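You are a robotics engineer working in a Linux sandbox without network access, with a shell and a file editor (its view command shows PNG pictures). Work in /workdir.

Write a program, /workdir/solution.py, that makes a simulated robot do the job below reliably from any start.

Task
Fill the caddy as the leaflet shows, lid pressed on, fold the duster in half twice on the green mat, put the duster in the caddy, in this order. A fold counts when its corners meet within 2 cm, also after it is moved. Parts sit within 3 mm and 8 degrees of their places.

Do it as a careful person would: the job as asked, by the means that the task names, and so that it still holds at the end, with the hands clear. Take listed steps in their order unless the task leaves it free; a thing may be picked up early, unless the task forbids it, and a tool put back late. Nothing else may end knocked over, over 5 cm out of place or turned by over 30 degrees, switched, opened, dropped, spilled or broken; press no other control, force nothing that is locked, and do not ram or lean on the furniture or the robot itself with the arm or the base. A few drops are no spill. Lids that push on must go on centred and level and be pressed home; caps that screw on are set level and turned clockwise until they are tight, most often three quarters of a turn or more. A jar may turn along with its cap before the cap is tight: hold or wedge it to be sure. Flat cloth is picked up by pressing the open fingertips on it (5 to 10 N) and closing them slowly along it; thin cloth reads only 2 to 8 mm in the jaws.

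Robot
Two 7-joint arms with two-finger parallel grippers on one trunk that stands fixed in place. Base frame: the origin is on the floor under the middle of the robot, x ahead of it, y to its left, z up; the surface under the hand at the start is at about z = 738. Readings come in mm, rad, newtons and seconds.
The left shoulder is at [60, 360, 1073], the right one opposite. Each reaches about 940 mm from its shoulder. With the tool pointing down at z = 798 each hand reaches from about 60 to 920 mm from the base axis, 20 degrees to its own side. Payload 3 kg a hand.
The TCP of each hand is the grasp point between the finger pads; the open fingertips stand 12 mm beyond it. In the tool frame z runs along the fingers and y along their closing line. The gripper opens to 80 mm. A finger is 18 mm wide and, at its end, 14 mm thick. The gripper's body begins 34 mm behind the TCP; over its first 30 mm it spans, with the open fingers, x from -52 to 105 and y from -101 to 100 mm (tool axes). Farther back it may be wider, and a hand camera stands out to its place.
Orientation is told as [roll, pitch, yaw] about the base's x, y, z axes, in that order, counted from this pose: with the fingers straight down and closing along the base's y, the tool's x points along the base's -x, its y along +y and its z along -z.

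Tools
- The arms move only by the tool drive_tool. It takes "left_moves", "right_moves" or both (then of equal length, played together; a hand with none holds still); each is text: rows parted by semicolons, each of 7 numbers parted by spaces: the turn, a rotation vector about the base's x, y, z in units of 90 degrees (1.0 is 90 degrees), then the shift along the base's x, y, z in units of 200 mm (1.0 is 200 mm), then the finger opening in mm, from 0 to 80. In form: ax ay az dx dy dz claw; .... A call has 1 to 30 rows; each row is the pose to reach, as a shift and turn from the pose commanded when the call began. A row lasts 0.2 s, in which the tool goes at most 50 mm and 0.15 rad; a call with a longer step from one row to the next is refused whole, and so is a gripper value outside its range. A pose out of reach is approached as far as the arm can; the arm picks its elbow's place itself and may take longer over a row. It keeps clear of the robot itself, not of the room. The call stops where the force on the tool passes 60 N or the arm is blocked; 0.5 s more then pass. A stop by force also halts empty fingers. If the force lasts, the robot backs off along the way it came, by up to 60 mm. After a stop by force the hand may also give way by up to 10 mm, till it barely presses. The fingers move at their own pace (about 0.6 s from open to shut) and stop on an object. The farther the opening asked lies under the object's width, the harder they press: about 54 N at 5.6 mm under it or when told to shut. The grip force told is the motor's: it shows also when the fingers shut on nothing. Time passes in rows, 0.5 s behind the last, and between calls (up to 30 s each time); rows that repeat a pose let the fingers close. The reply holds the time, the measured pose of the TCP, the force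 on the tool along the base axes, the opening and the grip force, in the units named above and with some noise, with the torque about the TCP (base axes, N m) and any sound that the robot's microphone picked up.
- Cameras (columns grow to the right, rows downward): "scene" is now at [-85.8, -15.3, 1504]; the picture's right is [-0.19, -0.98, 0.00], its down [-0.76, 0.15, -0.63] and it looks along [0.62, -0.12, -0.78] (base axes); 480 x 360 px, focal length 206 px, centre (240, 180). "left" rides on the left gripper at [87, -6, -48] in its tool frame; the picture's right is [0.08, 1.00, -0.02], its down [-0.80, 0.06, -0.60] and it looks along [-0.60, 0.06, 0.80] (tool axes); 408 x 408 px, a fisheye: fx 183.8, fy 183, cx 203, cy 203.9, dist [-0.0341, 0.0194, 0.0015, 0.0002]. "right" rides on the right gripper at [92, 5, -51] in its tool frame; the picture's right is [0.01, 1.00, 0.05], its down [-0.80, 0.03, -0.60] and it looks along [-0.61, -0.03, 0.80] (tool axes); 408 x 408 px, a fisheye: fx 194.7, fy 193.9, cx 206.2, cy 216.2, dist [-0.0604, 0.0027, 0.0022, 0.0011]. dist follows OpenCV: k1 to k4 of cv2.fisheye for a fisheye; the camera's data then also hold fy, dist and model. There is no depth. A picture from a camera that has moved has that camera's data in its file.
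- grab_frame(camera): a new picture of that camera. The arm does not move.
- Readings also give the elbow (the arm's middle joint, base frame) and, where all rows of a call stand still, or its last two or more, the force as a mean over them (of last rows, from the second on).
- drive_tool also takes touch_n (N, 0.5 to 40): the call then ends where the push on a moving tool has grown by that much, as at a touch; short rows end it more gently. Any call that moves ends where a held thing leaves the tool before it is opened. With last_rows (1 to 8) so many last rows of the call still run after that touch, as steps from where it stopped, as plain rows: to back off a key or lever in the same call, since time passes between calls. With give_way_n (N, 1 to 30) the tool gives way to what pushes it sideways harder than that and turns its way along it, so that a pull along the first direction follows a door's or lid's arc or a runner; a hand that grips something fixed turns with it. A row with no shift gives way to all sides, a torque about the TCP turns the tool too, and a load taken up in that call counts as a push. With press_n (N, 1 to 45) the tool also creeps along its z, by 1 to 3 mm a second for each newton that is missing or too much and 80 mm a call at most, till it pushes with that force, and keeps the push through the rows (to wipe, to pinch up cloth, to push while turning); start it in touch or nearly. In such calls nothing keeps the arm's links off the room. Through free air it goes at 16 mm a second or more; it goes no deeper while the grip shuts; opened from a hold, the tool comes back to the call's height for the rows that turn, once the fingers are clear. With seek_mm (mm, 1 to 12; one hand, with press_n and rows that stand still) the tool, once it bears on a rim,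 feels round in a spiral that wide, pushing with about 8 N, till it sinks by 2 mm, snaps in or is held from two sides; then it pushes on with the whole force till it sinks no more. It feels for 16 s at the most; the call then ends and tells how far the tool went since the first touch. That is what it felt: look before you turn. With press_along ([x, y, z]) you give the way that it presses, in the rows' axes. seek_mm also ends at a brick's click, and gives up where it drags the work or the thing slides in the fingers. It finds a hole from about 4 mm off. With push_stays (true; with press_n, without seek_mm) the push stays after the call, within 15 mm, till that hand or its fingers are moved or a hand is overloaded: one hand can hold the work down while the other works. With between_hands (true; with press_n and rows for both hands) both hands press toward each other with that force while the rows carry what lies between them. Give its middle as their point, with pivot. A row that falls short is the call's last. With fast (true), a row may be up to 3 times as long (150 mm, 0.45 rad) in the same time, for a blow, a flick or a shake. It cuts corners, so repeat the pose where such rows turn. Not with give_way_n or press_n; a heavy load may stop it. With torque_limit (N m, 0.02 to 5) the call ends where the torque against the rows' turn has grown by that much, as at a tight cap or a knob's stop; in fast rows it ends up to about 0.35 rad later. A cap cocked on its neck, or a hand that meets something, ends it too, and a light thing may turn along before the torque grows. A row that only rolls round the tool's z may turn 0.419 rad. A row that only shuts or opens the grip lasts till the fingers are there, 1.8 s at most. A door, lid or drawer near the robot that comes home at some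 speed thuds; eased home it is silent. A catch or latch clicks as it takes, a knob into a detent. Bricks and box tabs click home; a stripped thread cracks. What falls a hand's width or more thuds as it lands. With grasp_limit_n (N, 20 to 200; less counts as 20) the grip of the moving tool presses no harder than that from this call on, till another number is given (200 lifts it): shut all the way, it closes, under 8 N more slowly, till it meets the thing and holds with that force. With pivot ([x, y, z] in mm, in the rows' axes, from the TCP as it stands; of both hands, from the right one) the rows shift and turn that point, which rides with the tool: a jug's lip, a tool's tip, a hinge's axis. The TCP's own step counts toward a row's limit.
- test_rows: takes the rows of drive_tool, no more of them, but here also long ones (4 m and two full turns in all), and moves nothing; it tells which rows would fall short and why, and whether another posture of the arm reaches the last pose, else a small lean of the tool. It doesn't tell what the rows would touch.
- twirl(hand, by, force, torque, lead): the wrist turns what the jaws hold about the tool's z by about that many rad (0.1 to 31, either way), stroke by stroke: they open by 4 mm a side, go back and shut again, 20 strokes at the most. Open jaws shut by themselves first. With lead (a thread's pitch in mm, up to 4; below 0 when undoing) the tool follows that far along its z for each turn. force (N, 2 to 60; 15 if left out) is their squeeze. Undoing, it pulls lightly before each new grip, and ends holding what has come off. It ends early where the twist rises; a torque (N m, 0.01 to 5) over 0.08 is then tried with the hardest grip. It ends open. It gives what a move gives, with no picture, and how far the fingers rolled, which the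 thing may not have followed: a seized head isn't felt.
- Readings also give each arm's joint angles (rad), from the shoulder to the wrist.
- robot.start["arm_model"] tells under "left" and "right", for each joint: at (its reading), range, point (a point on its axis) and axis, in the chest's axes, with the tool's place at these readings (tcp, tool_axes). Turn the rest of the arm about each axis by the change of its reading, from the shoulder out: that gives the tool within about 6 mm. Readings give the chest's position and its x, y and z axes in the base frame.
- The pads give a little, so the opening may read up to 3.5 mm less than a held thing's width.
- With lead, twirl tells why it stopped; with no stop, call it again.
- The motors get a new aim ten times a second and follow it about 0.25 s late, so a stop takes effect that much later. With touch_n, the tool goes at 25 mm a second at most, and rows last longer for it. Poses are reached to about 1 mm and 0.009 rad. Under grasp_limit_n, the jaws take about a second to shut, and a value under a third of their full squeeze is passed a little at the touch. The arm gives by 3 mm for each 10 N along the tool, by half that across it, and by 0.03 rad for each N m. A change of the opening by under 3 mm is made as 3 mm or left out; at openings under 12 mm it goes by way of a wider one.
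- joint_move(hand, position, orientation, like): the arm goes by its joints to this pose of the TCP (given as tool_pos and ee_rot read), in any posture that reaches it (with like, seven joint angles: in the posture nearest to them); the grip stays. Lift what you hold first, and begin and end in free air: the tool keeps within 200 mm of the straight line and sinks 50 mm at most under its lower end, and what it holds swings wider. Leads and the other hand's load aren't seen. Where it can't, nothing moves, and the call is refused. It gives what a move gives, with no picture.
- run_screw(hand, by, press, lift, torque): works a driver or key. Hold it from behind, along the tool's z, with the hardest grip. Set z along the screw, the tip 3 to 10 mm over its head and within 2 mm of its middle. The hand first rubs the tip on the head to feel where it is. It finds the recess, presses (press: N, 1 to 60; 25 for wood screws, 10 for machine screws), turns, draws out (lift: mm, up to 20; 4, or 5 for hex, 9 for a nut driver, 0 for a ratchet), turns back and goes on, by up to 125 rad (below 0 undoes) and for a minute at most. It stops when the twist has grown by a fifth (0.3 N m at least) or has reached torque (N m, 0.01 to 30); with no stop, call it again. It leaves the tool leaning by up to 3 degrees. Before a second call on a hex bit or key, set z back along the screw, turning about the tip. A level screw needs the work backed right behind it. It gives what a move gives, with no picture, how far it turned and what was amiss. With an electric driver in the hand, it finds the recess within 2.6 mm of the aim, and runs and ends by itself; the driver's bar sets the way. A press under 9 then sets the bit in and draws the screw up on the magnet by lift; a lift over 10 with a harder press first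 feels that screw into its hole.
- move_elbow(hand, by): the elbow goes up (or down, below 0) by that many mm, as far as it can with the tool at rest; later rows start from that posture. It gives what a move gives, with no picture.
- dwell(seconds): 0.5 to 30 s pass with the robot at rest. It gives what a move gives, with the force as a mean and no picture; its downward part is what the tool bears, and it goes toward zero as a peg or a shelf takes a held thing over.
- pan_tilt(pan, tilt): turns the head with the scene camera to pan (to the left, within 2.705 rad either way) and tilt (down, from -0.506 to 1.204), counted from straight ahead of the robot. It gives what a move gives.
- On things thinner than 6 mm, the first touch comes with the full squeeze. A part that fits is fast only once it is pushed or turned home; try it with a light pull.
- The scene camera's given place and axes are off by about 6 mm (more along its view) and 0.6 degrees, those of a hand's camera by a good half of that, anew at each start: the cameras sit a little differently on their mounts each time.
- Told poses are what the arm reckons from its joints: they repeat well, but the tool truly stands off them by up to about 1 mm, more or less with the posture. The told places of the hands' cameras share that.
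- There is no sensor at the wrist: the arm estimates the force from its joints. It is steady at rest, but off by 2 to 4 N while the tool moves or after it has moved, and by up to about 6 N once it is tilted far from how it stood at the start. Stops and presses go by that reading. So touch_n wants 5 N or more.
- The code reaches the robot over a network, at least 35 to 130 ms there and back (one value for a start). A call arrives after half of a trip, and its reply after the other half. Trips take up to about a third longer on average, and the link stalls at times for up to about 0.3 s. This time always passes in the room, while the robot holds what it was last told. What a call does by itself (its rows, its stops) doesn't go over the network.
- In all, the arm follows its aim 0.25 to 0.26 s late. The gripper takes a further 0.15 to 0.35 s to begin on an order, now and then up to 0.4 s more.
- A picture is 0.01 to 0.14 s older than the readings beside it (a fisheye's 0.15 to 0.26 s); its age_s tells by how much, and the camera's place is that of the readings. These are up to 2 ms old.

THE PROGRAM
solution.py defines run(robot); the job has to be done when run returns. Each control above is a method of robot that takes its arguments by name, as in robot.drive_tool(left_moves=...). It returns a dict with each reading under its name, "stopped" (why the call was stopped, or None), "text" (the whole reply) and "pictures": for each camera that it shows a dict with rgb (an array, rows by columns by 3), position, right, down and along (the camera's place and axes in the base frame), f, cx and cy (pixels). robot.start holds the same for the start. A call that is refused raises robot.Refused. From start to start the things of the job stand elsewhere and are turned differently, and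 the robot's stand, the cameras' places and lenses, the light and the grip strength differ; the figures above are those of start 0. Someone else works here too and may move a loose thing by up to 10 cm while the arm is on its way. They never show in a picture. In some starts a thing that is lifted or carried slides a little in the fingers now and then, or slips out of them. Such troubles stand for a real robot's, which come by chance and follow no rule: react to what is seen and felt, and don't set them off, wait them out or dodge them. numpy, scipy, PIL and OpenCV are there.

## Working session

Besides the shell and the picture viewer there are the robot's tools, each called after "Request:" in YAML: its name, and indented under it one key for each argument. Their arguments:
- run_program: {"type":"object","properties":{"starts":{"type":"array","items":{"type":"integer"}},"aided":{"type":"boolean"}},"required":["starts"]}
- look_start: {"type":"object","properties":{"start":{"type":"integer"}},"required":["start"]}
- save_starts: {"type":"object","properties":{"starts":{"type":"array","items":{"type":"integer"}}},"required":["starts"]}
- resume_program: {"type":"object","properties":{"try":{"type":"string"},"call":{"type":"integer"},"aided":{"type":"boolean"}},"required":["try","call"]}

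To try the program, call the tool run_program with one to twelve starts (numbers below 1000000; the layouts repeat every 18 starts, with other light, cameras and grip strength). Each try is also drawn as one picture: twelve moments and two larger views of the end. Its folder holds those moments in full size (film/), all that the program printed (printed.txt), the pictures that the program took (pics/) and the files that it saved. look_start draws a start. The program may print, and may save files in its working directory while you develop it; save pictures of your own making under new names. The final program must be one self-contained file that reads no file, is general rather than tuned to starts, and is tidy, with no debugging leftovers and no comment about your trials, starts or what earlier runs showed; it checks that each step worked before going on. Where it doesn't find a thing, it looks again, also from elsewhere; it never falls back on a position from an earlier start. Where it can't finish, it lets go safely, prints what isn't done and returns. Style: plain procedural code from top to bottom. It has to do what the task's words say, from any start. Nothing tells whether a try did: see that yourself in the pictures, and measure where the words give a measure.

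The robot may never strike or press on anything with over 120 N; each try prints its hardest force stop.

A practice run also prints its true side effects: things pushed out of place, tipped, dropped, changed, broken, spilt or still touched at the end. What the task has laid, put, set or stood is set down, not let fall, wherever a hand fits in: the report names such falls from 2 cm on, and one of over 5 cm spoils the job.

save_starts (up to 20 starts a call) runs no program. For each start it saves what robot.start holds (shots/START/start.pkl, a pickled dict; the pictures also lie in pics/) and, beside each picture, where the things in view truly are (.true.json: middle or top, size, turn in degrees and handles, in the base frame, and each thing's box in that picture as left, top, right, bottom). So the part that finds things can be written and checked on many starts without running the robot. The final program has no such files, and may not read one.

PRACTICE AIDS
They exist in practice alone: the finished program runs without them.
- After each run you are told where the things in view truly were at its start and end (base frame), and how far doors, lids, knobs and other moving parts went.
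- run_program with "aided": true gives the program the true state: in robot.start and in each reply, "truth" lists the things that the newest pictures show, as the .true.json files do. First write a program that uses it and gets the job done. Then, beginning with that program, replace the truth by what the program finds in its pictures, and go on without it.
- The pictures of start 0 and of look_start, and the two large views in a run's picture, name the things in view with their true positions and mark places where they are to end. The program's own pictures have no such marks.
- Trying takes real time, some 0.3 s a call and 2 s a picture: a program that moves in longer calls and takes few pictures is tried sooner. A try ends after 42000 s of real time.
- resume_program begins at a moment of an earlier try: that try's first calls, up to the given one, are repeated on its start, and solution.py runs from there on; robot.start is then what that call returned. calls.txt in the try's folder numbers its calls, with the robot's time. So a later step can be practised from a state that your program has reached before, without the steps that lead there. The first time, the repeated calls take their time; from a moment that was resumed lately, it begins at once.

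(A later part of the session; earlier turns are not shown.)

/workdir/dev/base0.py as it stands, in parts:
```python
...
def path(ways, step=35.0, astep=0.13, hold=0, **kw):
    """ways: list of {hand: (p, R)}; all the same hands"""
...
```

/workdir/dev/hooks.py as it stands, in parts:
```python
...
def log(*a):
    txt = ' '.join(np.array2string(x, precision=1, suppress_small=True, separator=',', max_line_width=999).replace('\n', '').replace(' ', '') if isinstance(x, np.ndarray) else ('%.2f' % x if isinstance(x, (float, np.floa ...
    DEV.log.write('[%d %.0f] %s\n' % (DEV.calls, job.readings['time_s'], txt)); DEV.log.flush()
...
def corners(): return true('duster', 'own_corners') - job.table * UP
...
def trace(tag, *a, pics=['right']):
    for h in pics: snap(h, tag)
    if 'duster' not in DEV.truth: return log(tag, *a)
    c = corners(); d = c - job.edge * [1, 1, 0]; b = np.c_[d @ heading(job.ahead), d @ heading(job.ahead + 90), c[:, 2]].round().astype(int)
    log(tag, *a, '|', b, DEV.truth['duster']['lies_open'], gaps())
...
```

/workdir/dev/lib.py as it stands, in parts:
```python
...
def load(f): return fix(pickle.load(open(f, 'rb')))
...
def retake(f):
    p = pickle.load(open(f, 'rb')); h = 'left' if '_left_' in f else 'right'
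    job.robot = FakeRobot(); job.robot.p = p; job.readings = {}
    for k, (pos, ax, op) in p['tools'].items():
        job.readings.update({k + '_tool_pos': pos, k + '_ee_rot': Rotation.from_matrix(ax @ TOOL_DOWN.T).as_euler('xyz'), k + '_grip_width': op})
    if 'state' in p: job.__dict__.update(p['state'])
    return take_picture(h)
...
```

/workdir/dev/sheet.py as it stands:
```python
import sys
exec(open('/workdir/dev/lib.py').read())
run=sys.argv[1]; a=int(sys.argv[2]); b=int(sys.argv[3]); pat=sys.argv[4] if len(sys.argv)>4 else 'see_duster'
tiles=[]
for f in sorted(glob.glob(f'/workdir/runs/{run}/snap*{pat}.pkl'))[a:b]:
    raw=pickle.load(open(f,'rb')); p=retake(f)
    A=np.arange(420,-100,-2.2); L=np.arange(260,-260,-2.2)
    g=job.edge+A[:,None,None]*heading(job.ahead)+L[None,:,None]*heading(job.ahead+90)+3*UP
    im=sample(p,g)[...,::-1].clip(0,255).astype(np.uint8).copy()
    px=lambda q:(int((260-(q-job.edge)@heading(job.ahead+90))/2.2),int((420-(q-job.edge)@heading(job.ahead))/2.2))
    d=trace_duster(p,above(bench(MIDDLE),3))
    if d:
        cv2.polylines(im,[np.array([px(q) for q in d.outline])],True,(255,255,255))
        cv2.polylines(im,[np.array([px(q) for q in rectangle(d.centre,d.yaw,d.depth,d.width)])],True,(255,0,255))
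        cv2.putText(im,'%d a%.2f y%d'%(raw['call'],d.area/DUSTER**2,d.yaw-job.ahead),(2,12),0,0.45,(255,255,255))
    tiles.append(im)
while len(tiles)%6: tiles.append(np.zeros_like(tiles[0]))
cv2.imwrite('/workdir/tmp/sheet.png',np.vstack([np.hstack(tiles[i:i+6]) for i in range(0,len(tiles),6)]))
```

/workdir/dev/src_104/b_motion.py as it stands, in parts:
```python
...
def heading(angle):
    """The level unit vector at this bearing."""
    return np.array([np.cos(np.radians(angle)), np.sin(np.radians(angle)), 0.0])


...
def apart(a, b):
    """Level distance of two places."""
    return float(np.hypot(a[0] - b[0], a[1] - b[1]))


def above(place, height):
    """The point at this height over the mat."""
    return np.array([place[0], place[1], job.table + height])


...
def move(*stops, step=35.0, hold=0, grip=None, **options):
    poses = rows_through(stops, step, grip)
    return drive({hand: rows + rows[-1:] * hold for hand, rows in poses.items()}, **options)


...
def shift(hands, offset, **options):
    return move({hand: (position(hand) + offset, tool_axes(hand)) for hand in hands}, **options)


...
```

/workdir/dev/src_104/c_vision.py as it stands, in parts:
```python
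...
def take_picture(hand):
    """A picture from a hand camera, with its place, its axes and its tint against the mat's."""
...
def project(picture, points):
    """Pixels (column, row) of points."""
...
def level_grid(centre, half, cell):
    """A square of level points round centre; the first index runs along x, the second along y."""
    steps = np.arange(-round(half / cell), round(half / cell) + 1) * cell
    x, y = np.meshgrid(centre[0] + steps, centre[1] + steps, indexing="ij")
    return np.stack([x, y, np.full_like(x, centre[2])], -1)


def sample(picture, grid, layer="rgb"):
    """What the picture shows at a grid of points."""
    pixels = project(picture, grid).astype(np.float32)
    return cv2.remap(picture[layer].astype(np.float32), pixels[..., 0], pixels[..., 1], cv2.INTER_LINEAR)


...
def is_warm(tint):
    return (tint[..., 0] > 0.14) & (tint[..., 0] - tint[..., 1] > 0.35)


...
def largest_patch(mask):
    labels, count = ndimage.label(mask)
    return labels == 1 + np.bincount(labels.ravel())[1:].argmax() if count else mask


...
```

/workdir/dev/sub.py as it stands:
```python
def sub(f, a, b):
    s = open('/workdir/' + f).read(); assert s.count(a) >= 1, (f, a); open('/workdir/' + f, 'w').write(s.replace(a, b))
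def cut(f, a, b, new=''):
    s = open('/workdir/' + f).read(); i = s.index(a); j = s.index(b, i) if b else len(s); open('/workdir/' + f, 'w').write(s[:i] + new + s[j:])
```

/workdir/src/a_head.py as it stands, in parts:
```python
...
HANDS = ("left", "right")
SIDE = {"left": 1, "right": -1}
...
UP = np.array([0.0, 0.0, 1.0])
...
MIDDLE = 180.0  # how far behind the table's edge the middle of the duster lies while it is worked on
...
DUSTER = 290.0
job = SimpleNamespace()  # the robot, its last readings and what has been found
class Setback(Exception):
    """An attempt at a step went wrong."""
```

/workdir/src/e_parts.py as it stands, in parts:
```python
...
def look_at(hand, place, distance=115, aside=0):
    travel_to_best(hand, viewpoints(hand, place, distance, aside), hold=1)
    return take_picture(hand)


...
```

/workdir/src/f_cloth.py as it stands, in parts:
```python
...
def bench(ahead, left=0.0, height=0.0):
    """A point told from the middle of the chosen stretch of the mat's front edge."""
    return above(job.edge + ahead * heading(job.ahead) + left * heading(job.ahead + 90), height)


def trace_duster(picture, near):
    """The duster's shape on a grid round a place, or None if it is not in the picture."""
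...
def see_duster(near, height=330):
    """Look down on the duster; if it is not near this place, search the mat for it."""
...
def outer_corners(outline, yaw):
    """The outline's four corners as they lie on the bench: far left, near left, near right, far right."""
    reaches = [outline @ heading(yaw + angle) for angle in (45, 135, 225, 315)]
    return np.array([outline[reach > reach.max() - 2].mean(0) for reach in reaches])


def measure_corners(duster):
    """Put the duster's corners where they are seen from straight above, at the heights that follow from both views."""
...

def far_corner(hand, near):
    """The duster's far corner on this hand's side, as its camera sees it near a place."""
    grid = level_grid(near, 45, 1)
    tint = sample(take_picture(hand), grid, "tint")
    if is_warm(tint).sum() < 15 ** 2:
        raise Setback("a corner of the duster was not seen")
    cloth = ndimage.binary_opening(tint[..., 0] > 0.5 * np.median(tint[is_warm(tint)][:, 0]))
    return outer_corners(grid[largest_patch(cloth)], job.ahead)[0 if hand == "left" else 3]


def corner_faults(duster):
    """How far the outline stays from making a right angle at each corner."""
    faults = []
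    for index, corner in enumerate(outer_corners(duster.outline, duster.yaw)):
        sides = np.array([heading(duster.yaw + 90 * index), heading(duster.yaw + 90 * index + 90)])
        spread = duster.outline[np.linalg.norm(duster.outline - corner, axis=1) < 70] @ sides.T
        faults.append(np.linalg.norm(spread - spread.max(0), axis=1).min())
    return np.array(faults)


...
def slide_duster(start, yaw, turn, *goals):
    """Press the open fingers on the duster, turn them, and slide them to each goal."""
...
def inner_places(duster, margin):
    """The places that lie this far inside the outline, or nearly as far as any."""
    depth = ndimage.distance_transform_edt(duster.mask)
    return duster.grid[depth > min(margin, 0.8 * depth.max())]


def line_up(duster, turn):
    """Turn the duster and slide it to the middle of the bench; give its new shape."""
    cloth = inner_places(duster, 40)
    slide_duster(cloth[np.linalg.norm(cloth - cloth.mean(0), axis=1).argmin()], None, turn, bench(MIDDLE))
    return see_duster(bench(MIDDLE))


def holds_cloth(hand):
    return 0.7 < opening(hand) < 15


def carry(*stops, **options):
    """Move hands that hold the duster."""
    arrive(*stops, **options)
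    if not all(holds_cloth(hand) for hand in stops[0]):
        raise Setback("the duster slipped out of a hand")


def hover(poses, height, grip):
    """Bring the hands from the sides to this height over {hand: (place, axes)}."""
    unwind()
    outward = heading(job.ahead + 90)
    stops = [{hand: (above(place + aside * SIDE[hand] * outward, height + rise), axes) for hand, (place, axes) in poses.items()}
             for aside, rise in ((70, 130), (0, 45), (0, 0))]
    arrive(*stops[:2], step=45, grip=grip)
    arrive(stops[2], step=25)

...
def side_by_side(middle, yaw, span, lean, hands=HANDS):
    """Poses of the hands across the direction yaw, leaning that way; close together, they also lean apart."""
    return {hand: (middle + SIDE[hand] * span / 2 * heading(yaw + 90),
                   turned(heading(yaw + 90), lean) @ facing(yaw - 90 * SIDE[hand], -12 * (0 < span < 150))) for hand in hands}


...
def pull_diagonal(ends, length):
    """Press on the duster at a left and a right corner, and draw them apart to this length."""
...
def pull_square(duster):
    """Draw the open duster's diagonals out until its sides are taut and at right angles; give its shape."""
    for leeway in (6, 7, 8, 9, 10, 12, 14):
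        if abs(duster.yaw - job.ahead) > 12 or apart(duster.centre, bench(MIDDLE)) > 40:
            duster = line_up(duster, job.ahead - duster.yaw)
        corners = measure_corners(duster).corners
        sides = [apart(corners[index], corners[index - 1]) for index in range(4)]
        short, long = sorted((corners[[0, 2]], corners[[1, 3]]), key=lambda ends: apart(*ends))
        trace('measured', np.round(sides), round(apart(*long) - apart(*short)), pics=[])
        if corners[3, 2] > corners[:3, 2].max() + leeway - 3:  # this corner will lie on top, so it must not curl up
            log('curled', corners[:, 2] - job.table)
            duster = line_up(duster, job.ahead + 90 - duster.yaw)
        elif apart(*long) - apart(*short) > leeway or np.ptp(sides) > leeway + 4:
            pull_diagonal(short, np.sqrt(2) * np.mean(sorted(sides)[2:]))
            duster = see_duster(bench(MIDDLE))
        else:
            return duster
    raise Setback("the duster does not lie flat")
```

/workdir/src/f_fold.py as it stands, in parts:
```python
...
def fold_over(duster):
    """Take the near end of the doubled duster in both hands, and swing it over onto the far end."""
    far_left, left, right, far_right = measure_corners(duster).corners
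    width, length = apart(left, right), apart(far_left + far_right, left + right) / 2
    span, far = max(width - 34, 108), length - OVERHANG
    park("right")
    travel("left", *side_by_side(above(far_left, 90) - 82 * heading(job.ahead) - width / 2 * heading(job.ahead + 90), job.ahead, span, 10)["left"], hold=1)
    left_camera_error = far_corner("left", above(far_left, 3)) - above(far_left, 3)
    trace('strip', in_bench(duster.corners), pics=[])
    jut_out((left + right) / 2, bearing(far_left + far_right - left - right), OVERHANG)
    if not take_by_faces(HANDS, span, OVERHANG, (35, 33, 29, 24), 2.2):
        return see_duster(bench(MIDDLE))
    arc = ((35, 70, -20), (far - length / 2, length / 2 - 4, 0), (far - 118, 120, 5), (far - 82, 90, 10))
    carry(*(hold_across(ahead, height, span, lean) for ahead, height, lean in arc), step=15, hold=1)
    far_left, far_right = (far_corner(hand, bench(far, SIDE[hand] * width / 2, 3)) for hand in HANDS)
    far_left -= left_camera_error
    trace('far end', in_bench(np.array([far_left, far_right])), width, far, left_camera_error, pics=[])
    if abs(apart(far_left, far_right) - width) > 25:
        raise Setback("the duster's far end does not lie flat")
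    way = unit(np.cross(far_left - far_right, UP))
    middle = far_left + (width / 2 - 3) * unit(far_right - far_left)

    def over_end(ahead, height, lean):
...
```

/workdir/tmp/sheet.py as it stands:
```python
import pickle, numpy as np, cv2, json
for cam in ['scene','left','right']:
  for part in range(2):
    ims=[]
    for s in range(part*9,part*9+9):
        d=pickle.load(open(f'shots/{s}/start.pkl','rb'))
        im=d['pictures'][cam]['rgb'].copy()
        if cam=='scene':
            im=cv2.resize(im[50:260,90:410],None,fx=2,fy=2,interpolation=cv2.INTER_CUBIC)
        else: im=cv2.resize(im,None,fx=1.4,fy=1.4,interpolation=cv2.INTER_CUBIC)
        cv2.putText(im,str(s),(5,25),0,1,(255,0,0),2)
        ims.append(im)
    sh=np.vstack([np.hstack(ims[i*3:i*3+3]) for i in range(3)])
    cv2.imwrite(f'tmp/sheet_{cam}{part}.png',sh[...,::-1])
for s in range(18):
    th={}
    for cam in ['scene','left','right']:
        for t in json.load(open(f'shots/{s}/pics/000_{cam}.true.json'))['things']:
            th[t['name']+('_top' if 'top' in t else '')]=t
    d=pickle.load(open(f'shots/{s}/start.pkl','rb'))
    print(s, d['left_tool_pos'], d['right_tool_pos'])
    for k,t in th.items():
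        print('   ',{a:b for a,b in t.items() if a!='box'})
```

```bash
cd /workdir && for r in 104 109; do python dev/summ.py $r | cut -c1-330; done; grep -h "STOWED" runs/109*/log.txt runs/110*/log.txt | cut -c1-160
```

```text
160: FILLED@183/281s .57 .75 .95 sk12(7) sk2(4) sk5(11) p(44 2.3 2.3) ONCE@328:[8,10] strip[8,10] sc(35 3.1 2.5)=[5,8] TWICE@391:23/11 READY@427:23/12 sc(42 4.3)=12 l(4.1) way135,0,0,0 c1.03 PUT@452:23/15 s22/15 s22/15 STOWED@468:22/15 DONE
161: <STOP@140 work_fingers<fit_in<put_round stopped in row 3 (right hand):> FILLED@208/298s .45 .58 .96 sk9(10) sk0(0) p(44 2.3 2.3) ONCE@333:[2,3] strip[2,3] SHORT sc(29 3.1 7.8)=[2,3] TWICE@397:8/7 READY@433:8/7 sc(42 4.7)=6 l(4.3) way135,0,0,0 c0.65 PUT@456:13/11 s13/11 s13/11 STOWED@466:13/11 DONE
162: <SETBACK@73 seat_tin the tin was not found> <SETBACK@106 seat_tin the tin was not found> <SETBACK@140 seat_tin the tin was not found> <SETBACK@173 seat_tin the tin was not found> <SETBACK@215 seat_tin the fingers do not hold the part> FILLED@373/558s .71 .93 .96 sk25(25) sk4(4) p(44 2.3 2.3) ONCE@501:[4,5] strip[4,5] sc(35 
163: FILLED@211/334s .44 .58 .90 sk27(28) sk2(2) p(44 2.4 2.4) ONCE@349:[5,5] strip[5,5] sc(35 2.9 0.0)=[3,5] TWICE@405:292/292 <SETBACK@405 fold_again the second fold went wrong> strip[4,5] sc(35 3.1 0.0)=[2,5] TWICE@469:294/293 <SETBACK@469 fold_again the second fold went wrong> CRASH
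164: <SETBACK@69 seat_tin the fingers do not hold the part> <SETBACK@102 seat_tin the tin was not found> <SETBACK@138 seat_tin the tin was not found> <SETBACK@171 seat_tin the tin was not found> <SETBACK@204 seat_tin the tin was not found> <SETBACK@237 seat_tin the tin was not found> <SETBACK@270 seat_tin the tin was not found> 
165: <STOP@127 work_fingers<fit_in<put_round stopped in row 3 (right hand):> FILLED@195/289s FELL .54 .69 .93 sk3(3) sk3(3) p(44 2.2 2.2) ONCE@323:[2,6] strip[3,6] sc(35 2.8 2.4)=[7,15] TWICE@380:15/15 READY@419:15/15 sc(42 4.4)=19 l(4.2) way135,0,0,0 c0.85 PUT@443:15/14 s14/14 s15/15 STOWED@459:15/15 DONE
166: <SETBACK@92 seat_tin a place is out of the right hand's reach> <SETBACK@168 close_tin a place is out of the right hand's reach> <SETBACK@188 close_tin a place is out of the right hand's reach> <SETBACK@208 close_tin a place is out of the right hand's reach> <SETBACK@228 close_tin a place is out of the right hand's reach> <S
167: <SETBACK@95 seat_tin the tin does not stand in its recess> <SETBACK@119 seat_tin the caddy's recess is not where it was expected> FILLED@249/383s .84 <SETBACK@309 fold_once the duster was not found> <SETBACK@339 fold_once the duster was not found> <SETBACK@372 fold_once the duster was not found> CRASH
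168: FILLED@211/328s .52 .57 .59 .79 .95 sk0(1) sk11(11) sk2(1) sk4(5) p(44 3.2 2.3) ONCE@439:[3,4] strip[4,5] SHORT SHORT SHORT FELL FELL sc(24 3.2 0.0)=[4,30] TWICE@495:291/290 <SETBACK@495 fold_again the second fold went wrong> strip[4,14] sc(35 7.5 2.6)=[4,27] TWICE@562:18/16 READY@598:18/15 sc(42 6.1)=15 l(4.3) way135,0,0,0
169: <SETBACK@89 seat_tin the tin does not stand in its recess> <STOP@158 work_fingers<fit_in<put_round stopped in row 3 (right hand):> FILLED@226/342s .47 .51 .91 SHORT sk29(28) SHORT sk1(0) p(44 2.1 2.2) FELL ONCE@362:[6,8] strip[6,8] SHORT sc(29 0.1 0.0)=[8,37] FELL FELL TWICE@421:283/282 <SETBACK@421 fold_again the second fo
170: FILLED@224/352s .53 .72 .90 sk30(30) sk2(1) p(44 2.4 2.4) ONCE@357:[5,9] strip[6,8] sc(35 2.4 0.0)=[3,9] FELL FELL TWICE@415:291/291 <SETBACK@415 fold_again the second fold went wrong> strip[3,8] sc(35 2.7 0.0)=[5,26] FELL FELL TWICE@474:277/276 <SETBACK@474 fold_again the second fold went wrong> CRASH
171: <STOP@123 arrive<travel<travel_to_best stopped in row 27 (left hand): > <SETBACK@123 close_tin stopped in row 27 (left hand): the held thing left> <STOP@161 work_fingers<fit_in<put_round stopped in row 3 (right hand):> <SETBACK@242 stand_brush the brush did not enter its hole> FILLED@300/433s .80 .96 sk10(12) sk3(3) p(44 2.
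160: <SETBACK@179 stand_brush a hand did not get to its place> <SETBACK@214 stand_brush a hand did not get to its place> FILLED@265/412s .55 .59 .96 sk1(7) p(44 2.2 3.2) ONCE@382:[5,8] strip[5,7] sc(35 2.7 2.5)=[4,5] TWICE@445:25/11 READY@481:24/11 sc(42 4.3)=10 l(4.1) way135,0,0,0 c1.04 STOWED@506:34/23 DONE
164: <SETBACK@219 stand_brush the brush did not enter its hole> FILLED@280/412s .40 .72 .76 .77 .97 sk8(9) sk1(2) p(44 2.5 2.5) ONCE@448:[1,5] strip[1,5] sc(35 2.8 2.8)=[1,2] TWICE@511:9/5 READY@547:8/5 sc(42 4.5)=5 l(4.5) way135,0,0,0 c1.11 STOWED@570:14/14 DONE
166: <STOP@87 arrive<travel<travel_to_best stopped in row 13 (right hand):> <SETBACK@87 seat_tin stopped in row 13 (right hand): the held thing left> <STOP@177 work_fingers<fit_in<put_round stopped in row 3 (right hand):> FILLED@249/354s .43 .69 .81 .61 .90 sk17(17) sk6(7) sk10(9) sk13(12) sk2(2) p(44 2.8 2.5) ONCE@492:[3,4] str
167: <SETBACK@102 seat_tin the tin does not stand in its recess> <SETBACK@129 seat_tin the caddy's recess is not where it was expected> <SETBACK@156 seat_tin the caddy's recess is not where it was expected> <SETBACK@183 seat_tin the caddy's recess is not where it was expected> <SETBACK@210 seat_tin the caddy's recess is not wher
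172: <STOP@149 work_fingers<fit_in<put_round stopped in row 3 (right hand):> FILLED@220/322s .34 .35 .40 .54 .92 sk16(13) sk3(6) sk6(2) p(44 2.4 2.4) ONCE@424:[4,5] strip[4,5] sc(35 2.6 2.6)=[2,4] TWICE@490:10/5 READY@526:11/5 sc(42 4.6)=6 l(4.3) way135,0,0,0 c0.52 STOWED@549:18/11 DONE
173: FILLED@210/309s .56 .95 sk21(21) sk6(7) p(44 2.2 2.2) FELL ONCE@334:[7,9] strip[7,9] sc(35 2.5 3.1)=[5,9] TWICE@400:9/8 READY@436:10/9 sc(42 4.3)=11 l(4) way135,0,0,0 c1.25 STOWED@461:13/11 DONE
174: <STOP@80 arrive<travel<travel_to_best stopped in row 15 (left hand): > <SETBACK@80 seat_tin stopped in row 15 (left hand): the held thing left > <STOP@186 work_fingers<fit_in<put_round stopped in row 3 (right hand):> <SETBACK@271 stand_brush the brush did not enter its hole> FILLED@356/533s .47 .63 .91 sk28(29) sk1(0) p(44 
175: <SETBACK@226 stand_brush the brush did not enter its hole> FILLED@286/437s .25 .30 .30 .42 .90 .95 .98 sk13(12) sk1(2) p(44 2.7 2.3) ONCE@499:[2,4] strip[2,4] sc(35 2.7 2.7)=[1,4] TWICE@563:9/7 READY@599:9/8 sc(42 4.3)=7 l(4.3) way135,0,0,0 c0.86 STOWED@623:12/11 DONE
176: <STOP@86 arrive<travel<travel_to_best stopped in row 7 (left hand): t> <SETBACK@86 seat_tin stopped in row 7 (left hand): the held thing left t> FILLED@270/391s .47 .66 .94 sk1(3) sk9(7) sk6(8) p(44 2.4 2.4) ONCE@424:[3,5] strip[3,5] sc(35 2.7 2.4)=[2,4] TWICE@490:8/7 READY@526:9/8 sc(42 4.3)=8 l(4.3) way135,0,0,0 c0.97 STO
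177: FILLED@218/340s .45 .65 .92 .93 .98 sk10(10) sk5(4) p(44 2.3 2.3) ONCE@392:[3,4] strip[3,4] sc(35 2.7 2.7)=[3,5] TWICE@452:6/5 FELL READY@491:7/6 sc(42 4.4)=6 l(4.2) way135,0,0,0 c0.90 STOWED@515:8/7 DONE
180: <STOP@152 work_fingers<fit_in<put_round stopped in row 3 (right hand):> FILLED@223/338s .62 .82 .60 .86 .89 sk30(29) sk9(10) sk4(4) sk7(7) p(44 2.3 2.3) ONCE@449:[4,5] strip[4,4] sc(35 2.6 2.6)=[4,5] TWICE@512:10/7 READY@548:11/8 sc(42 4.6)=5 l(4.3) way135,0,0,0 c0.94 STOWED@572:14/12 DONE
184: <SETBACK@100 seat_tin a place is out of the right hand's reach> FILLED@235/313s .45 .56 .94 sk4(8) p(44 2.4 2.4) ONCE@345:[3,5] strip[2,5] sc(35 2.8 2.8)=[2,3] TWICE@408:9/6 READY@444:9/7 SHORT SHORT sc(35 4.4)=8 l(4.4) way135,0,0,0 c0.53 STOWED@472:13/11 DONE
[506 877] STOWED 26.06 [151.9,157.1] | [[213,-422,9],[206,-424,9],[228,-431,34],[223,-426,17]] 0.27 [7,18,34,14,31,19]
[570 934] STOWED 23.84 [148.6,140.8] | [[182,-298,9],[177,-296,8],[186,-305,15],[189,-303,12]] 0.26 [5,4,14,9,10,14]
[617 1093] STOWED 32.95 [146.6,144.7] | [[176,-508,11],[177,-507,9],[172,-506,7],[178,-515,13]] 0.26 [2,12,5,7,6,9]
[549 933] STOWED 32.13 [153.4,143.7] | [[162,-356,9],[159,-360,10],[168,-363,24],[170,-358,17]] 0.26 [5,9,17,11,18,13]
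[461 817] STOWED 25.43 [142.1,147.9] | [[209,-449,14],[208,-447,12],[202,-440,7],[203,-443,5]] 0.26 [3,4,10,12,13,9]
[619 1006] STOWED 26.86 [140.4,150.9] | [[187,-309,7],[185,-311,6],[188,-318,11],[189,-315,9]] 0.26 [3,4,9,7,10,6]
[623 1158] STOWED 24.36 [142.6,150.6] | [[183,-468,10],[193,-473,14],[190,-469,13],[184,-468,12]] 0.26 [12,6,5,2,8,10]
[550 937] STOWED 24.18 [140.8,143.9] | [[174,-478,8],[173,-479,6],[174,-486,13],[175,-480,10]] 0.26 [2,7,10,3,9,5]
[515 924] STOWED 31.60 [148.8,138.8] | [[188,-461,13],[194,-465,17],[190,-462,16],[190,-464,14]] 0.26 [8,3,5,4,4,5]
[572 974] STOWED 23.01 [148.7,139.4] | [[180,-392,11],[180,-388,8],[176,-389,6],[186,-395,14]] 0.25 [5,14,5,7,7,11]
[472 772] STOWED 26.03 [159.,143.4] | [[162,-491,7],[160,-496,7],[167,-497,17],[170,-492,14]] 0.26 [5,6,13,11,13,13]
[276 928] STOWED 33.52 [145.8,154.3] | [[222,-424,19],[220,-430,16],[212,-426,7],[222,-428,22]] 0.26 [6,18,13,5,16,6]
```

```bash
cd /workdir && cat > dev/curl.py <<'EOF'
import glob,re,numpy as np
seen=set()
for d in sorted(glob.glob('runs/*_start*'))[::-1]:
    try: L=open(d+'/log.txt').read().split('\n')
    except: continue
    s=d.split('start')[1]; m=None; tw=None; st=None
    for l in L:
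        if ' | [[' not in l: continue
        C=np.array(eval(l.split('| ')[1].split()[0]))
        if ' measured ' in l and tw is None: m=C
        if ' TWICE ' in l: tw=C
        if ' STOWED ' in l: st=C
    if m is None or s in seen: continue
    seen.add(s); fr=(m[:,0]-m[:,1]).argmax()
    print(d[5:],m[:,2],'fr',fr,m[fr,2], tw is not None and tw[:,2], st is not None and st[:,2]-st[:,2].min())
EOF
python dev/curl.py | head -50
```

```text
114_start196 [1 1 8 1] fr 2 8 [ 1  2 21  8] [ 0  0 19  5]
110_start160 [ 1  1 15  2] fr 3 2 [11  3  1 12] [12  9  0 15]
109_start184 [0 3 0 1] fr 2 0 [1 0 9 6] [ 0  0 10  7]
109_start180 [0 0 0 1] fr 3 1 [3 2 0 7] [5 2 0 8]
109_start177 [1 1 1 2] fr 1 1 [3 7 6 4] [0 4 3 1]
109_start176 [1 2 1 4] fr 2 1 [2 1 6 3] [2 0 7 4]
109_start175 [1 1 1 2] fr 1 1 [2 8 5 3] [0 4 3 2]
109_start174 [0 1 0 3] fr 2 0 [2 0 6 4] [1 0 5 3]
109_start173 [-1  0 -1 -1] fr 0 -1 [ 5  5  1 -1] [9 7 2 0]
109_start172 [0 0 3 2] fr 2 3 [ 3  1 11  6] [ 0  1 15  8]
109_start166 [1 1 1 1] fr 3 1 [10  3  1 12] [4 2 0 6]
109_start164 [0 0 1 2] fr 2 1 [2 1 9 5] [1 0 7 4]
104_start171 [1 1 2 3] fr 0 1 [6 5 3 1] [5 3 2 0]
104_start170 [0 0 0 2] fr 2 0 [  2   0 -25 -15] False
104_start169 [1 1 1 1] fr 2 1 [ 2  1 -9  8] False
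104_start168 [1 2 1 2] fr 1 2 [ 1 15  3  4] [0 8 3 6]
104_start165 [1 1 1 1] fr 1 1 [ 8 11  9 10] [0 4 1 3]
104_start163 [0 0 0 0] fr 2 0 [ 2  0 -3 -1] False
104_start162 [0 0 0 0] fr 2 0 [2 0 7 6] [1 0 6 5]
104_start161 [1 1 1 3] fr 2 1 [2 1 6 4] [2 0 7 5]
091_start149 [1 1 1 1] fr 2 1 False False
091_start112 [0 0 0 1] fr 2 0 [1 0 7 3] False
077_start42 [1 0 0 0] fr 3 0 [0 0 5 4] False
077_start35 [1 1 1 1] fr 2 1 [1 1 5 7] [13  0  3  4]
077_start34 [1 1 4 1] fr 2 4 [1 1 2 5] False
077_start145 [0 2 2 6] fr 2 2 [ 0  2  4 10] False
077_start105 [1 1 1 6] fr 2 1 [ 6  1 13 15] False
077_start104 [1 1 1 1] fr 2 1 [1 2 4 5] [0 2 3 6]
067_start21 [1 1 1 1] fr 2 1 [1 2 4 7] [ 6  0 12  9]
062_start30 [0 0 0 2] fr 1 0 [0 3 1 0] False
062_start29 [0 1 0 0] fr 3 0 False False
062_start26 [ 1  1 16  4] fr 3 4 [3 3 8 9] False
062_start24 [0 1 0 2] fr 1 1 [-10   4   2   0] False
062_start23 [0 0 0 1] fr 0 0 [3 5 0 1] False
060_start4 [1 1 2 1] fr 1 1 False False
```

```bash
cd /workdir && cp -r src dev/src_114 && cat dev/sub.py && cat dev/x_cloth.py dev/x_once.py dev/x_twice.py
```

```text
def sub(f, a, b):
    s = open('/workdir/' + f).read(); assert s.count(a) >= 1, (f, a); open('/workdir/' + f, 'w').write(s.replace(a, b))
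def cut(f, a, b, new=''):
    s = open('/workdir/' + f).read(); i = s.index(a); j = s.index(b, i) if b else len(s); open('/workdir/' + f, 'w').write(s[:i] + new + s[j:])
import glob
def run(robot):
    s = os.getcwd().split('start')[-1]
    try:
        dev_resume(robot, sorted(glob.glob(f'/workdir/runs/*_start{s}/snap*filled.pkl'))[-1][14:]); DEV.limit = job.readings['time_s'] + 800
        persist(fold_once, 2); persist(fold_again, 1); persist(stow_duster, 1)
    except Exception as e:
        log('CRASH', traceback.format_exc()[-400:])
    snap('right', 'end')
import glob
def run(robot):
    s = os.getcwd().split('start')[-1]
    try:
        dev_resume(robot, sorted(glob.glob(f'/workdir/runs/*_start{s}/snap*hang.pkl'))[-1][14:]); DEV.limit = job.readings['time_s'] + 500; DEV.short = 1
        duster = see_duster(bench(120), 280)
        line_up(duster, job.ahead - 90 - duster.yaw)
        persist(fold_again, 1); persist(stow_duster, 1)
    except Exception as e:
        log('CRASH', traceback.format_exc()[-400:])
    snap('right', 'end')
import glob
def run(robot):
    s = os.getcwd().split('start')[-1]
    try:
        dev_resume(robot, sorted(glob.glob(f'/workdir/runs/*_start{s}/snap*hang.pkl'))[-1][14:]); DEV.limit = job.readings['time_s'] + 500; DEV.short = 1
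        duster = see_duster(bench(120), 280)
        line_up(duster, job.ahead - 90 - duster.yaw)
        persist(fold_again, 1)
    except Exception as e:
        log('CRASH', traceback.format_exc()[-400:])
    snap('right', 'end')
```

```bash
cd /workdir && cat > tmp/e.py <<'EOF'
exec(open('dev/sub.py').read())
cut('src/f_cloth.py','def line_up(','def holds_cloth','''def line_up(duster, turn):
    """Turn the duster and slide it to the middle of the bench; give its new shape.

    Where there is room for both hands, they keep it from twisting."""
    cloth, part = inner_places(duster, 40), turn if abs(turn) < 110 else turn / 2
    middle, choices = cloth[np.linalg.norm(cloth - cloth.mean(0), axis=1).argmin()], []
    for askew in range(-25, 26, 5):
        yaw = job.ahead - part / 2 + askew
        spread = (cloth - middle)[np.abs((cloth - middle) @ heading(yaw)) < 2] @ heading(yaw + 90)
        span = 2 * min(spread.max(), -spread.min())
        choices.append((min(span, 180) - abs(askew), span, yaw))
    _, span, yaw = max(choices)
    log('line up', round(turn), round(span), round(yaw - job.ahead))
    if span < 155:
        slide_duster(middle, None, turn, bench(MIDDLE))
        return see_duster(bench(MIDDLE))
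    hover(side_by_side(middle, yaw, span, 0), 18, 30)
    move(*(side_by_side(above(middle + share * (bench(MIDDLE) - middle), 18), yaw + share * part, span, 0)
           for share in np.linspace(-0.25, 1, 21).clip(0)), step=20, press_n=6)
    shift(HANDS, 70 * UP)
    duster = see_duster(bench(MIDDLE))
    trace('turned', round(duster.area / DUSTER ** 2, 2), pics=[])
    return duster if part == turn else line_up(duster, part)


''')
cut('src/f_cloth.py','def far_corner(','def corner_faults','''def corner_seen(picture, near, index):
    """One of the duster's outer corners, as it shows near a place."""
    grid = level_grid(near, 45, 1)
    tint = sample(picture, grid, "tint")
    if is_warm(tint).sum() < 15 ** 2:
        raise Setback("a corner of the duster was not seen")
    cloth = ndimage.binary_opening(tint[..., 0] > 0.5 * np.median(tint[is_warm(tint)][:, 0]))
    return outer_corners(grid[largest_patch(cloth)], job.ahead)[index]


def curl(duster, index):
    """How high one of the open duster's corners stands over the mat, as seen from both its sides."""
    near, across = above(duster.corners[index], 0), heading(job.ahead + 135 + 90 * index)
    first, second = (look_at("right", near, aside=side * across) for side in (-65, 65))
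    parallax = (corner_seen(first, near, index) - corner_seen(second, near, index)) @ across
    return (first["place"][2] - job.table) * parallax / (parallax + (second["place"] - first["place"]) @ across)


''')
sub('src/f_fold.py','far_corner("left", above(far_left, 3))','corner_seen(take_picture("left"), above(far_left, 3), 0)')
sub('src/f_fold.py','(far_corner(hand, bench(far, SIDE[hand] * width / 2, 3)) for hand in HANDS)','(corner_seen(take_picture(hand), bench(far, SIDE[hand] * width / 2, 3), index)\n                           for hand, index in zip(HANDS, (0, 3)))')
cut('src/f_cloth.py','        if corners[3, 2] >','    raise Setback("the duster does not lie flat")','''        if apart(*long) - apart(*short) > leeway or np.ptp(sides) > leeway + 4:
            pull_diagonal(short, np.sqrt(2) * np.mean(sorted(sides)[2:]))
            duster = see_duster(bench(MIDDLE))
            continue
        curls = [curl(duster, index) for index in range(4)]
        trace('curls', np.array(curls), pics=[])
        if curls[3] < min(curls) + leeway / 3:
            return duster
        duster = line_up(duster, job.ahead + 90 - duster.yaw)  # the far right corner will lie on top, so it must not curl up
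''')
EOF
python tmp/e.py && dev/build.sh dev/x_cloth.py && grep -n "far_corner" src/*.py
```

```text
(no output)
```

Request:
resume_program:
  try: "114_start202"
  call: 244
  aided: true

```text
start 202: the program ran to its end; ended at 1117 s after 402 calls; force stops 0; side effects: none; picture: runs/115_start202/film.png
truly, at the start (base frame, mm): wax tin middle [678.0, -187.0, 757.0], turned 179.0 degrees; wax brush middle [609.0, 47.0, 746.0], turned 157.0 degrees; tin lid middle [693.0, -3.0, 742.0], turned -31.0 degrees; duster middle [422.0, -33.0, 752.0], its own corners [[473.0, 18.0, 737.0], [527.0, -35.0, 750.0], [360.0, -32.0, 737.0], [348.0, 37.0, 737.0]], 25% lying open; green mat top [592.0, -269.0, 736.0], turned -104.0 degrees; caddy top [427.0, -528.0, 742.0], turned -84.0 degrees; caddy middle [389.0, -532.0, 752.0], turned -84.0 degrees; waxing caddy leaflet middle [817.0, -337.0, 863.0], turned -104.0 degrees
truly, at the end (base frame, mm): wax tin middle [272.0, -499.0, 770.0], turned -161.0 degrees; wax brush middle [283.0, -602.0, 803.0], turned -121.0 degrees; tin lid middle [272.0, -499.0, 789.0], turned -55.0 degrees; duster middle [431.0, -532.0, 745.0], its own corners [[358.0, -471.0, 745.0], [359.0, -473.0, 743.0], [357.0, -479.0, 748.0], [358.0, -477.0, 747.0]], 26% lying open; green mat top [592.0, -269.0, 736.0], turned -104.0 degrees; caddy top [426.0, -529.0, 742.0], turned -84.0 degrees; caddy middle [389.0, -533.0, 752.0], turned -84.0 degrees
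```

```bash
cd /workdir && cut -c1-170 runs/115_start202/log.txt | grep -v wound | head -70; python dev/sheet.py 115_start202 0 24
```

```text
[17 350] edge [14.4,9.,0.2]
[24 361] line up -180 51 45
[43 411] draped 0.43 [300.,147.,21.] | [[50,-7,13],[43,45,1],[313,20,1],[322,-14,1]] 0.40 [54,35,271,272,265,285]
[43 411] line up 90 110 -70
[61 458] draped 0.59 [275.,231.,42.] | [[231,-73,3],[43,-11,27],[207,76,1],[310,99,1]] 0.56 [199,105,188,189,150,290]
[61 458] line up -180 149 45
[79 508] draped 0.81 [315.,258.,10.] | [[93,125,5],[365,50,21],[231,-148,1],[-10,-8,0]] 0.77 [282,278,239,169,305,380]
[79 508] line up 119 171 -55
[87 530] turned 0.78 | [[35,26,3],[260,162,20],[322,-79,1],[95,-165,1]] 0.74 [263,243,250,200,305,367]
[87 530] line up 60 265 -30
[95 550] turned 0.79 | [[82,-107,3],[86,154,22],[327,85,1],[281,-154,1]] 0.75 [262,243,251,204,311,365]
[105 578] draped 0.91 [320.,277.,24.] | [[-10,-73,1],[84,165,2],[359,89,1],[233,-155,1]] 0.84 [256,275,286,257,404,353]
[105 578] line up -162 225 40
[113 600] turned 0.92 | [[31,149,1],[317,120,2],[301,-151,1],[25,-86,1]] 0.86 [288,284,272,236,405,358]
[113 600] line up -81 270 40
[121 621] turned 0.94 | [[307,168,1],[340,-85,2],[53,-148,1],[21,102,1]] 0.87 [255,251,294,293,405,369]
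[131 649] draped 0.98 [314.,282.,12.] | [[314,159,1],[337,-107,2],[45,-134,1],[26,133,1]] 0.90 [267,268,294,289,398,392]
[143 665] measured [263.,286.,267.,291.] 7 | [[314,159,1],[337,-107,2],[45,-134,1],[26,133,1]] 0.90 [267,268,294,289,398,392]
[163 698] measured [278.,287.,280.,293.] 15 | [[307,165,1],[349,-113,2],[54,-140,1],[19,138,1]] 0.95 [281,281,296,290,397,414]
[183 733] measured [290.,291.,287.,292.] 8 | [[315,173,1],[343,-117,2],[50,-147,1],[24,139,1]] 0.99 [292,288,294,293,416,409]
[207 763] curls [5.2,11.9,9.4,8.8] | [[315,173,1],[343,-117,2],[50,-147,1],[24,139,1]] 0.99 [292,288,294,293,416,409]
[207 763] line up 84 304 -42
[215 784] turned 1.05 | [[37,149,1],[330,144,2],[326,-149,1],[35,-138,1]] 0.98 [293,292,293,286,415,408]
[227 800] measured [291.,289.,283.,289.] 7 | [[37,149,1],[330,144,2],[326,-149,1],[35,-138,1]] 0.98 [293,292,293,286,415,408]
[251 830] curls [8.3,6.2,12.,8.9] | [[37,149,1],[330,144,2],[326,-149,1],[35,-138,1]] 0.98 [293,292,293,286,415,408]
[256 840] pinched 44.00 2.40 2.40 | [[59,155,1],[313,146,2],[308,-151,1],[57,-142,1]] 0.87 [254,252,297,297,394,386]
[256 840] at [[185,135,15],[180,-128,14]]
[260 844] hang 262.46 | [[101,149,34],[110,144,35],[95,-150,34],[94,-145,35]] 0.10 [11,5,295,294,300,290]
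[271 873] ONCE 157.03 305.70 0.92 | [[56,149,3],[56,145,1],[50,-149,1],[52,-145,3]] 0.50 [4,5,294,294,298,290]
[271 873] line up -89 197 20
[275 885] STOP shift<line_up<fold_once stopped in row 2 (left hand): the arm was blocked (forearm on the other arm); the commanded pose is now the me
[279 895] turned 0.53 | [[332,68,3],[328,67,1],[32,65,1],[37,63,3]] 0.50 [4,5,295,295,299,291]
[298 916] strip [[329,68,5],[34,65,5],[38,-79,6],[326,-74,2]] | [[332,68,3],[328,67,1],[32,65,1],[37,63,3]] 0.50 [4,5,295,295,299,291]
[309 946] under | [[277,70,3],[273,68,1],[-20,72,-11],[-17,70,-4]] 0.49 [5,8,293,294,297,290]
[314 959] scooped 35 2.80 2.80 [-0.6,0.8,1.,2.8,-2.7,0.9,0.9] [0.,0.8,1.,2.6,-2.1,1.1,1.3] | [[272,74,3],[269,71,1],[-14,70,23],[-13,68,22]] 0.50 [4,2,284,285,287,283]
[317 964] far end [[270,73,3],[266,-70,3]] 144.21 269.57 [-3.6,-0.5,-0.] | [[271,75,3],[269,71,1],[190,71,96],[189,70,92]] 0.29 [5,4,124,121,124,121]
[320 967] laid | [[275,74,3],[271,72,1],[251,75,35],[250,74,31]] 0.25 [5,4,40,37,40,37]
[333 999] TWICE 149.07 155.23 0.96 | [[275,74,3],[271,72,1],[271,77,6],[270,74,4]] 0.25 [5,3,7,4,5,4]
[333 999] line up 137 90 -39
[352 1031] contrast 0.00 0.00
[372 1048] READY | [[78,7,3],[82,7,1],[80,2,6],[82,4,4]] 0.26 [5,3,8,5,7,4]
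[386 1077] under | [[-29,2,-10],[-24,3,-11],[-29,-4,-3],[-27,-1,-4]] 0.27 [5,3,11,7,9,9]
[389 1085] scooped 35 4.20 [0.1,1.,1.1,2.3,-1.8,1.4,1.] | [[-20,3,28],[-15,2,22],[-21,-3,32],[-20,-3,29]] 0.25 [7,3,12,5,7,9]
[391 1091] lifted 4.20 | [[179,1,283],[178,0,275],[180,-4,286],[179,-4,282]] 0.09 [8,4,12,5,7,8]
[392 1091] way 135 0 0 0
[396 1105] laid | [[204,-510,50],[203,-510,42],[203,-516,53],[202,-514,49]] 0.24 [8,4,13,5,7,8]
[400 1115] contrast 0.91 139.23
[400 1115] STOWED 34.68 [142.7,140.1] | [[168,-492,9],[170,-494,7],[169,-500,12],[170,-498,11]] 0.26 [3,2,8,6,9,6]
```

```bash
cd /workdir && cat > tmp/c.py <<'EOF'
exec(open('/workdir/dev/lib.py').read())
tiles=[]
for k,f in enumerate(sorted(glob.glob('/workdir/runs/115_start202/snap*curl*.pkl')+glob.glob('/workdir/runs/115_start202/snap*right_.pkl'))[:8]):
    raw=pickle.load(open(f,'rb')); p=retake(f)
    tr=raw['truth']; tr=tr['things'] if isinstance(tr,dict) else tr
    C=np.array([t for t in tr if t['name']=='duster'][0]['own_corners'],float)
    idx=k//2; c=C[(C@heading(job.ahead+45+90*idx)).argmax()]
    near=above(c,0); s=corner_seen(p,near,idx); across=heading(job.ahead+135+90*idx); out=heading(job.ahead+45+90*idx)
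    print(idx,(p['place']-near)@across,(p['place']-near)@out,p['place'][2]-job.table,'|',(s-near)@across,(s-near)@out, project(p,near))
    im=sample(p,level_grid(near,30,0.25))[...,::-1].clip(0,255).astype(np.uint8).copy()
    q=(s-near)*4+120; cv2.circle(im,(int(q[1]),int(q[0])),3,(0,0,255)); cv2.circle(im,(120,120),2,(255,255,255))
    tiles.append(np.vstack([im,cv2.resize(p['rgb'][...,::-1],(241,241))]))
cv2.imwrite('/workdir/tmp/sheet.png',np.vstack([np.hstack(tiles[:4]),np.hstack(tiles[4:])]))
EOF
python tmp/c.py
```

```text
0 -68.77006747421726 -0.42603456281821295 123.98566214374785 | 2.576306864836153 -1.700777157124909 [167.  236.3]
0 63.83237631808452 2.8541567126153558 124.8872275997337 | -3.2562898806795175 -1.4742576834177763 [300.1  141.17]
1 -67.87531025957654 -3.177296784332768 123.99031610257907 | 6.186412818364514 -0.9820425407722548 [236.58 236.35]
1 65.06635307937813 -5.944275135984263 124.18908855663517 | -7.068539890594476 -0.8348058695695778 [111.24 168.35]
2 -64.84298878912371 2.289027254450651 125.08566214374787 | 4.8035260511690785 -1.502044432012607 [111.73 164.01]
2 65.3799282041621 2.1309389122123896 123.79362985685361 | -5.692461833772272 -1.1610100717687506 [301.7  139.69]
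3 -68.74417675001541 -2.907271125058397 124.08816775831019 | 3.952384921658351 -2.0269813593241524 [238.07 236.99]
3 62.706790428224515 2.3922088189744204 123.7872275997338 | -5.8008242428107115 -2.5006430936455715 [299.55 140.4 ]
```

View /workdir/tmp/sheet.png

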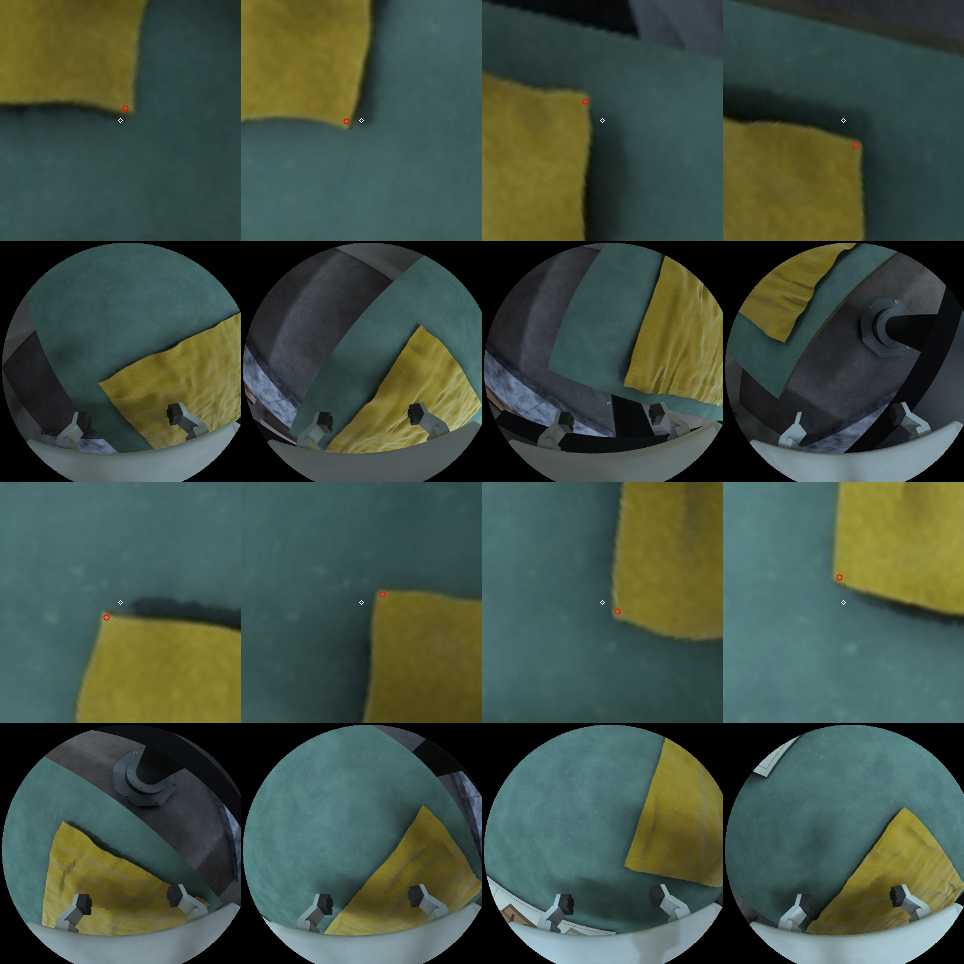

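```bash
cd /workdir && cat > tmp/c.py <<'EOF'
exec(open('/workdir/dev/lib.py').read())
for run in ['115_start202','114_start196']+[os.path.basename(d) for d in sorted(glob.glob('/workdir/runs/109_*'))]:
    F=sorted(glob.glob(f'/workdir/runs/{run}/snap*.pkl')); out=[]
    for i,f in enumerate(F):
        if 'pinched' in f and out: break
        if 'see_duster' in f and i+4<len(F) and all('measure_corners' in g for g in F[i+1:i+5]):
            raw=pickle.load(open(f,'rb')); p=retake(f); d=trace_duster(p,above(bench(MIDDLE),3))
            tr=raw['truth']; tr=tr['things'] if isinstance(tr,dict) else tr
            C=np.array([t for t in tr if t['name']=='duster'][0]['own_corners'],float)
            it=iter(F[i+1:i+5]); look_at=lambda *a,**k: retake(next(it))
            measure_corners(d)
            out.append(f"{(d.corners[:,2]-job.table).round().astype(int)}"+str(np.array([C[np.linalg.norm(C-c,axis=1).argmin(),2]-job.table for c in d.corners]).round().astype(int)))
    print(run,' '.join(out[-3:]))
EOF
python tmp/c.py
```

```text
115_start202 [ 4 15  8  5][1 1 1 2] [ 5 15  9  5][1 1 1 2] [ 9  9 11  5][2 1 1 1]
114_start196 [ 9  5 11 12][1 1 1 8] [ 9  6  9 12][1 1 1 8]
109_start160 [ 7  7 14 21][ 1  1  3 15]
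109_start164 [ 8  6 13  7][0 0 2 1] [ 9  7 11  7][0 0 2 1]
109_start166 [15 13  4  9][1 1 1 1] [15 15  6 11][1 1 1 1] [14 13  5 10][1 1 1 1]
109_start167 
109_start172 [ 6  4 11 11][0 0 2 4] [ 8  6 10  8][0 0 2 3] [ 7  6 10  9][0 0 2 3]
109_start173 [11 14  8  1][-1 -1  0 -1] [12 15 10  1][-1 -1  0 -1]
109_start174 [ 7  5 15  8][1 0 3 0] [ 6  2 14  7][1 0 3 0]
109_start175 [ 5 13  7  4][1 3 1 1] [ 3 12  9  9][1 2 1 1]
109_start176 [ 6  6 13  7][2 1 4 1] [ 7  7 13  6][2 1 4 1] [ 6  7 12  5][2 1 4 1]
109_start177 [4 6 8 7][1 1 1 1] [5 7 9 7][1 2 1 1]
109_start180 [10  9  3 12][0 0 0 1] [10  9  3 12][0 0 0 1] [ 9  9  5 12][0 0 0 1]
109_start184 [11 10 10  5][3 0 1 0]
```

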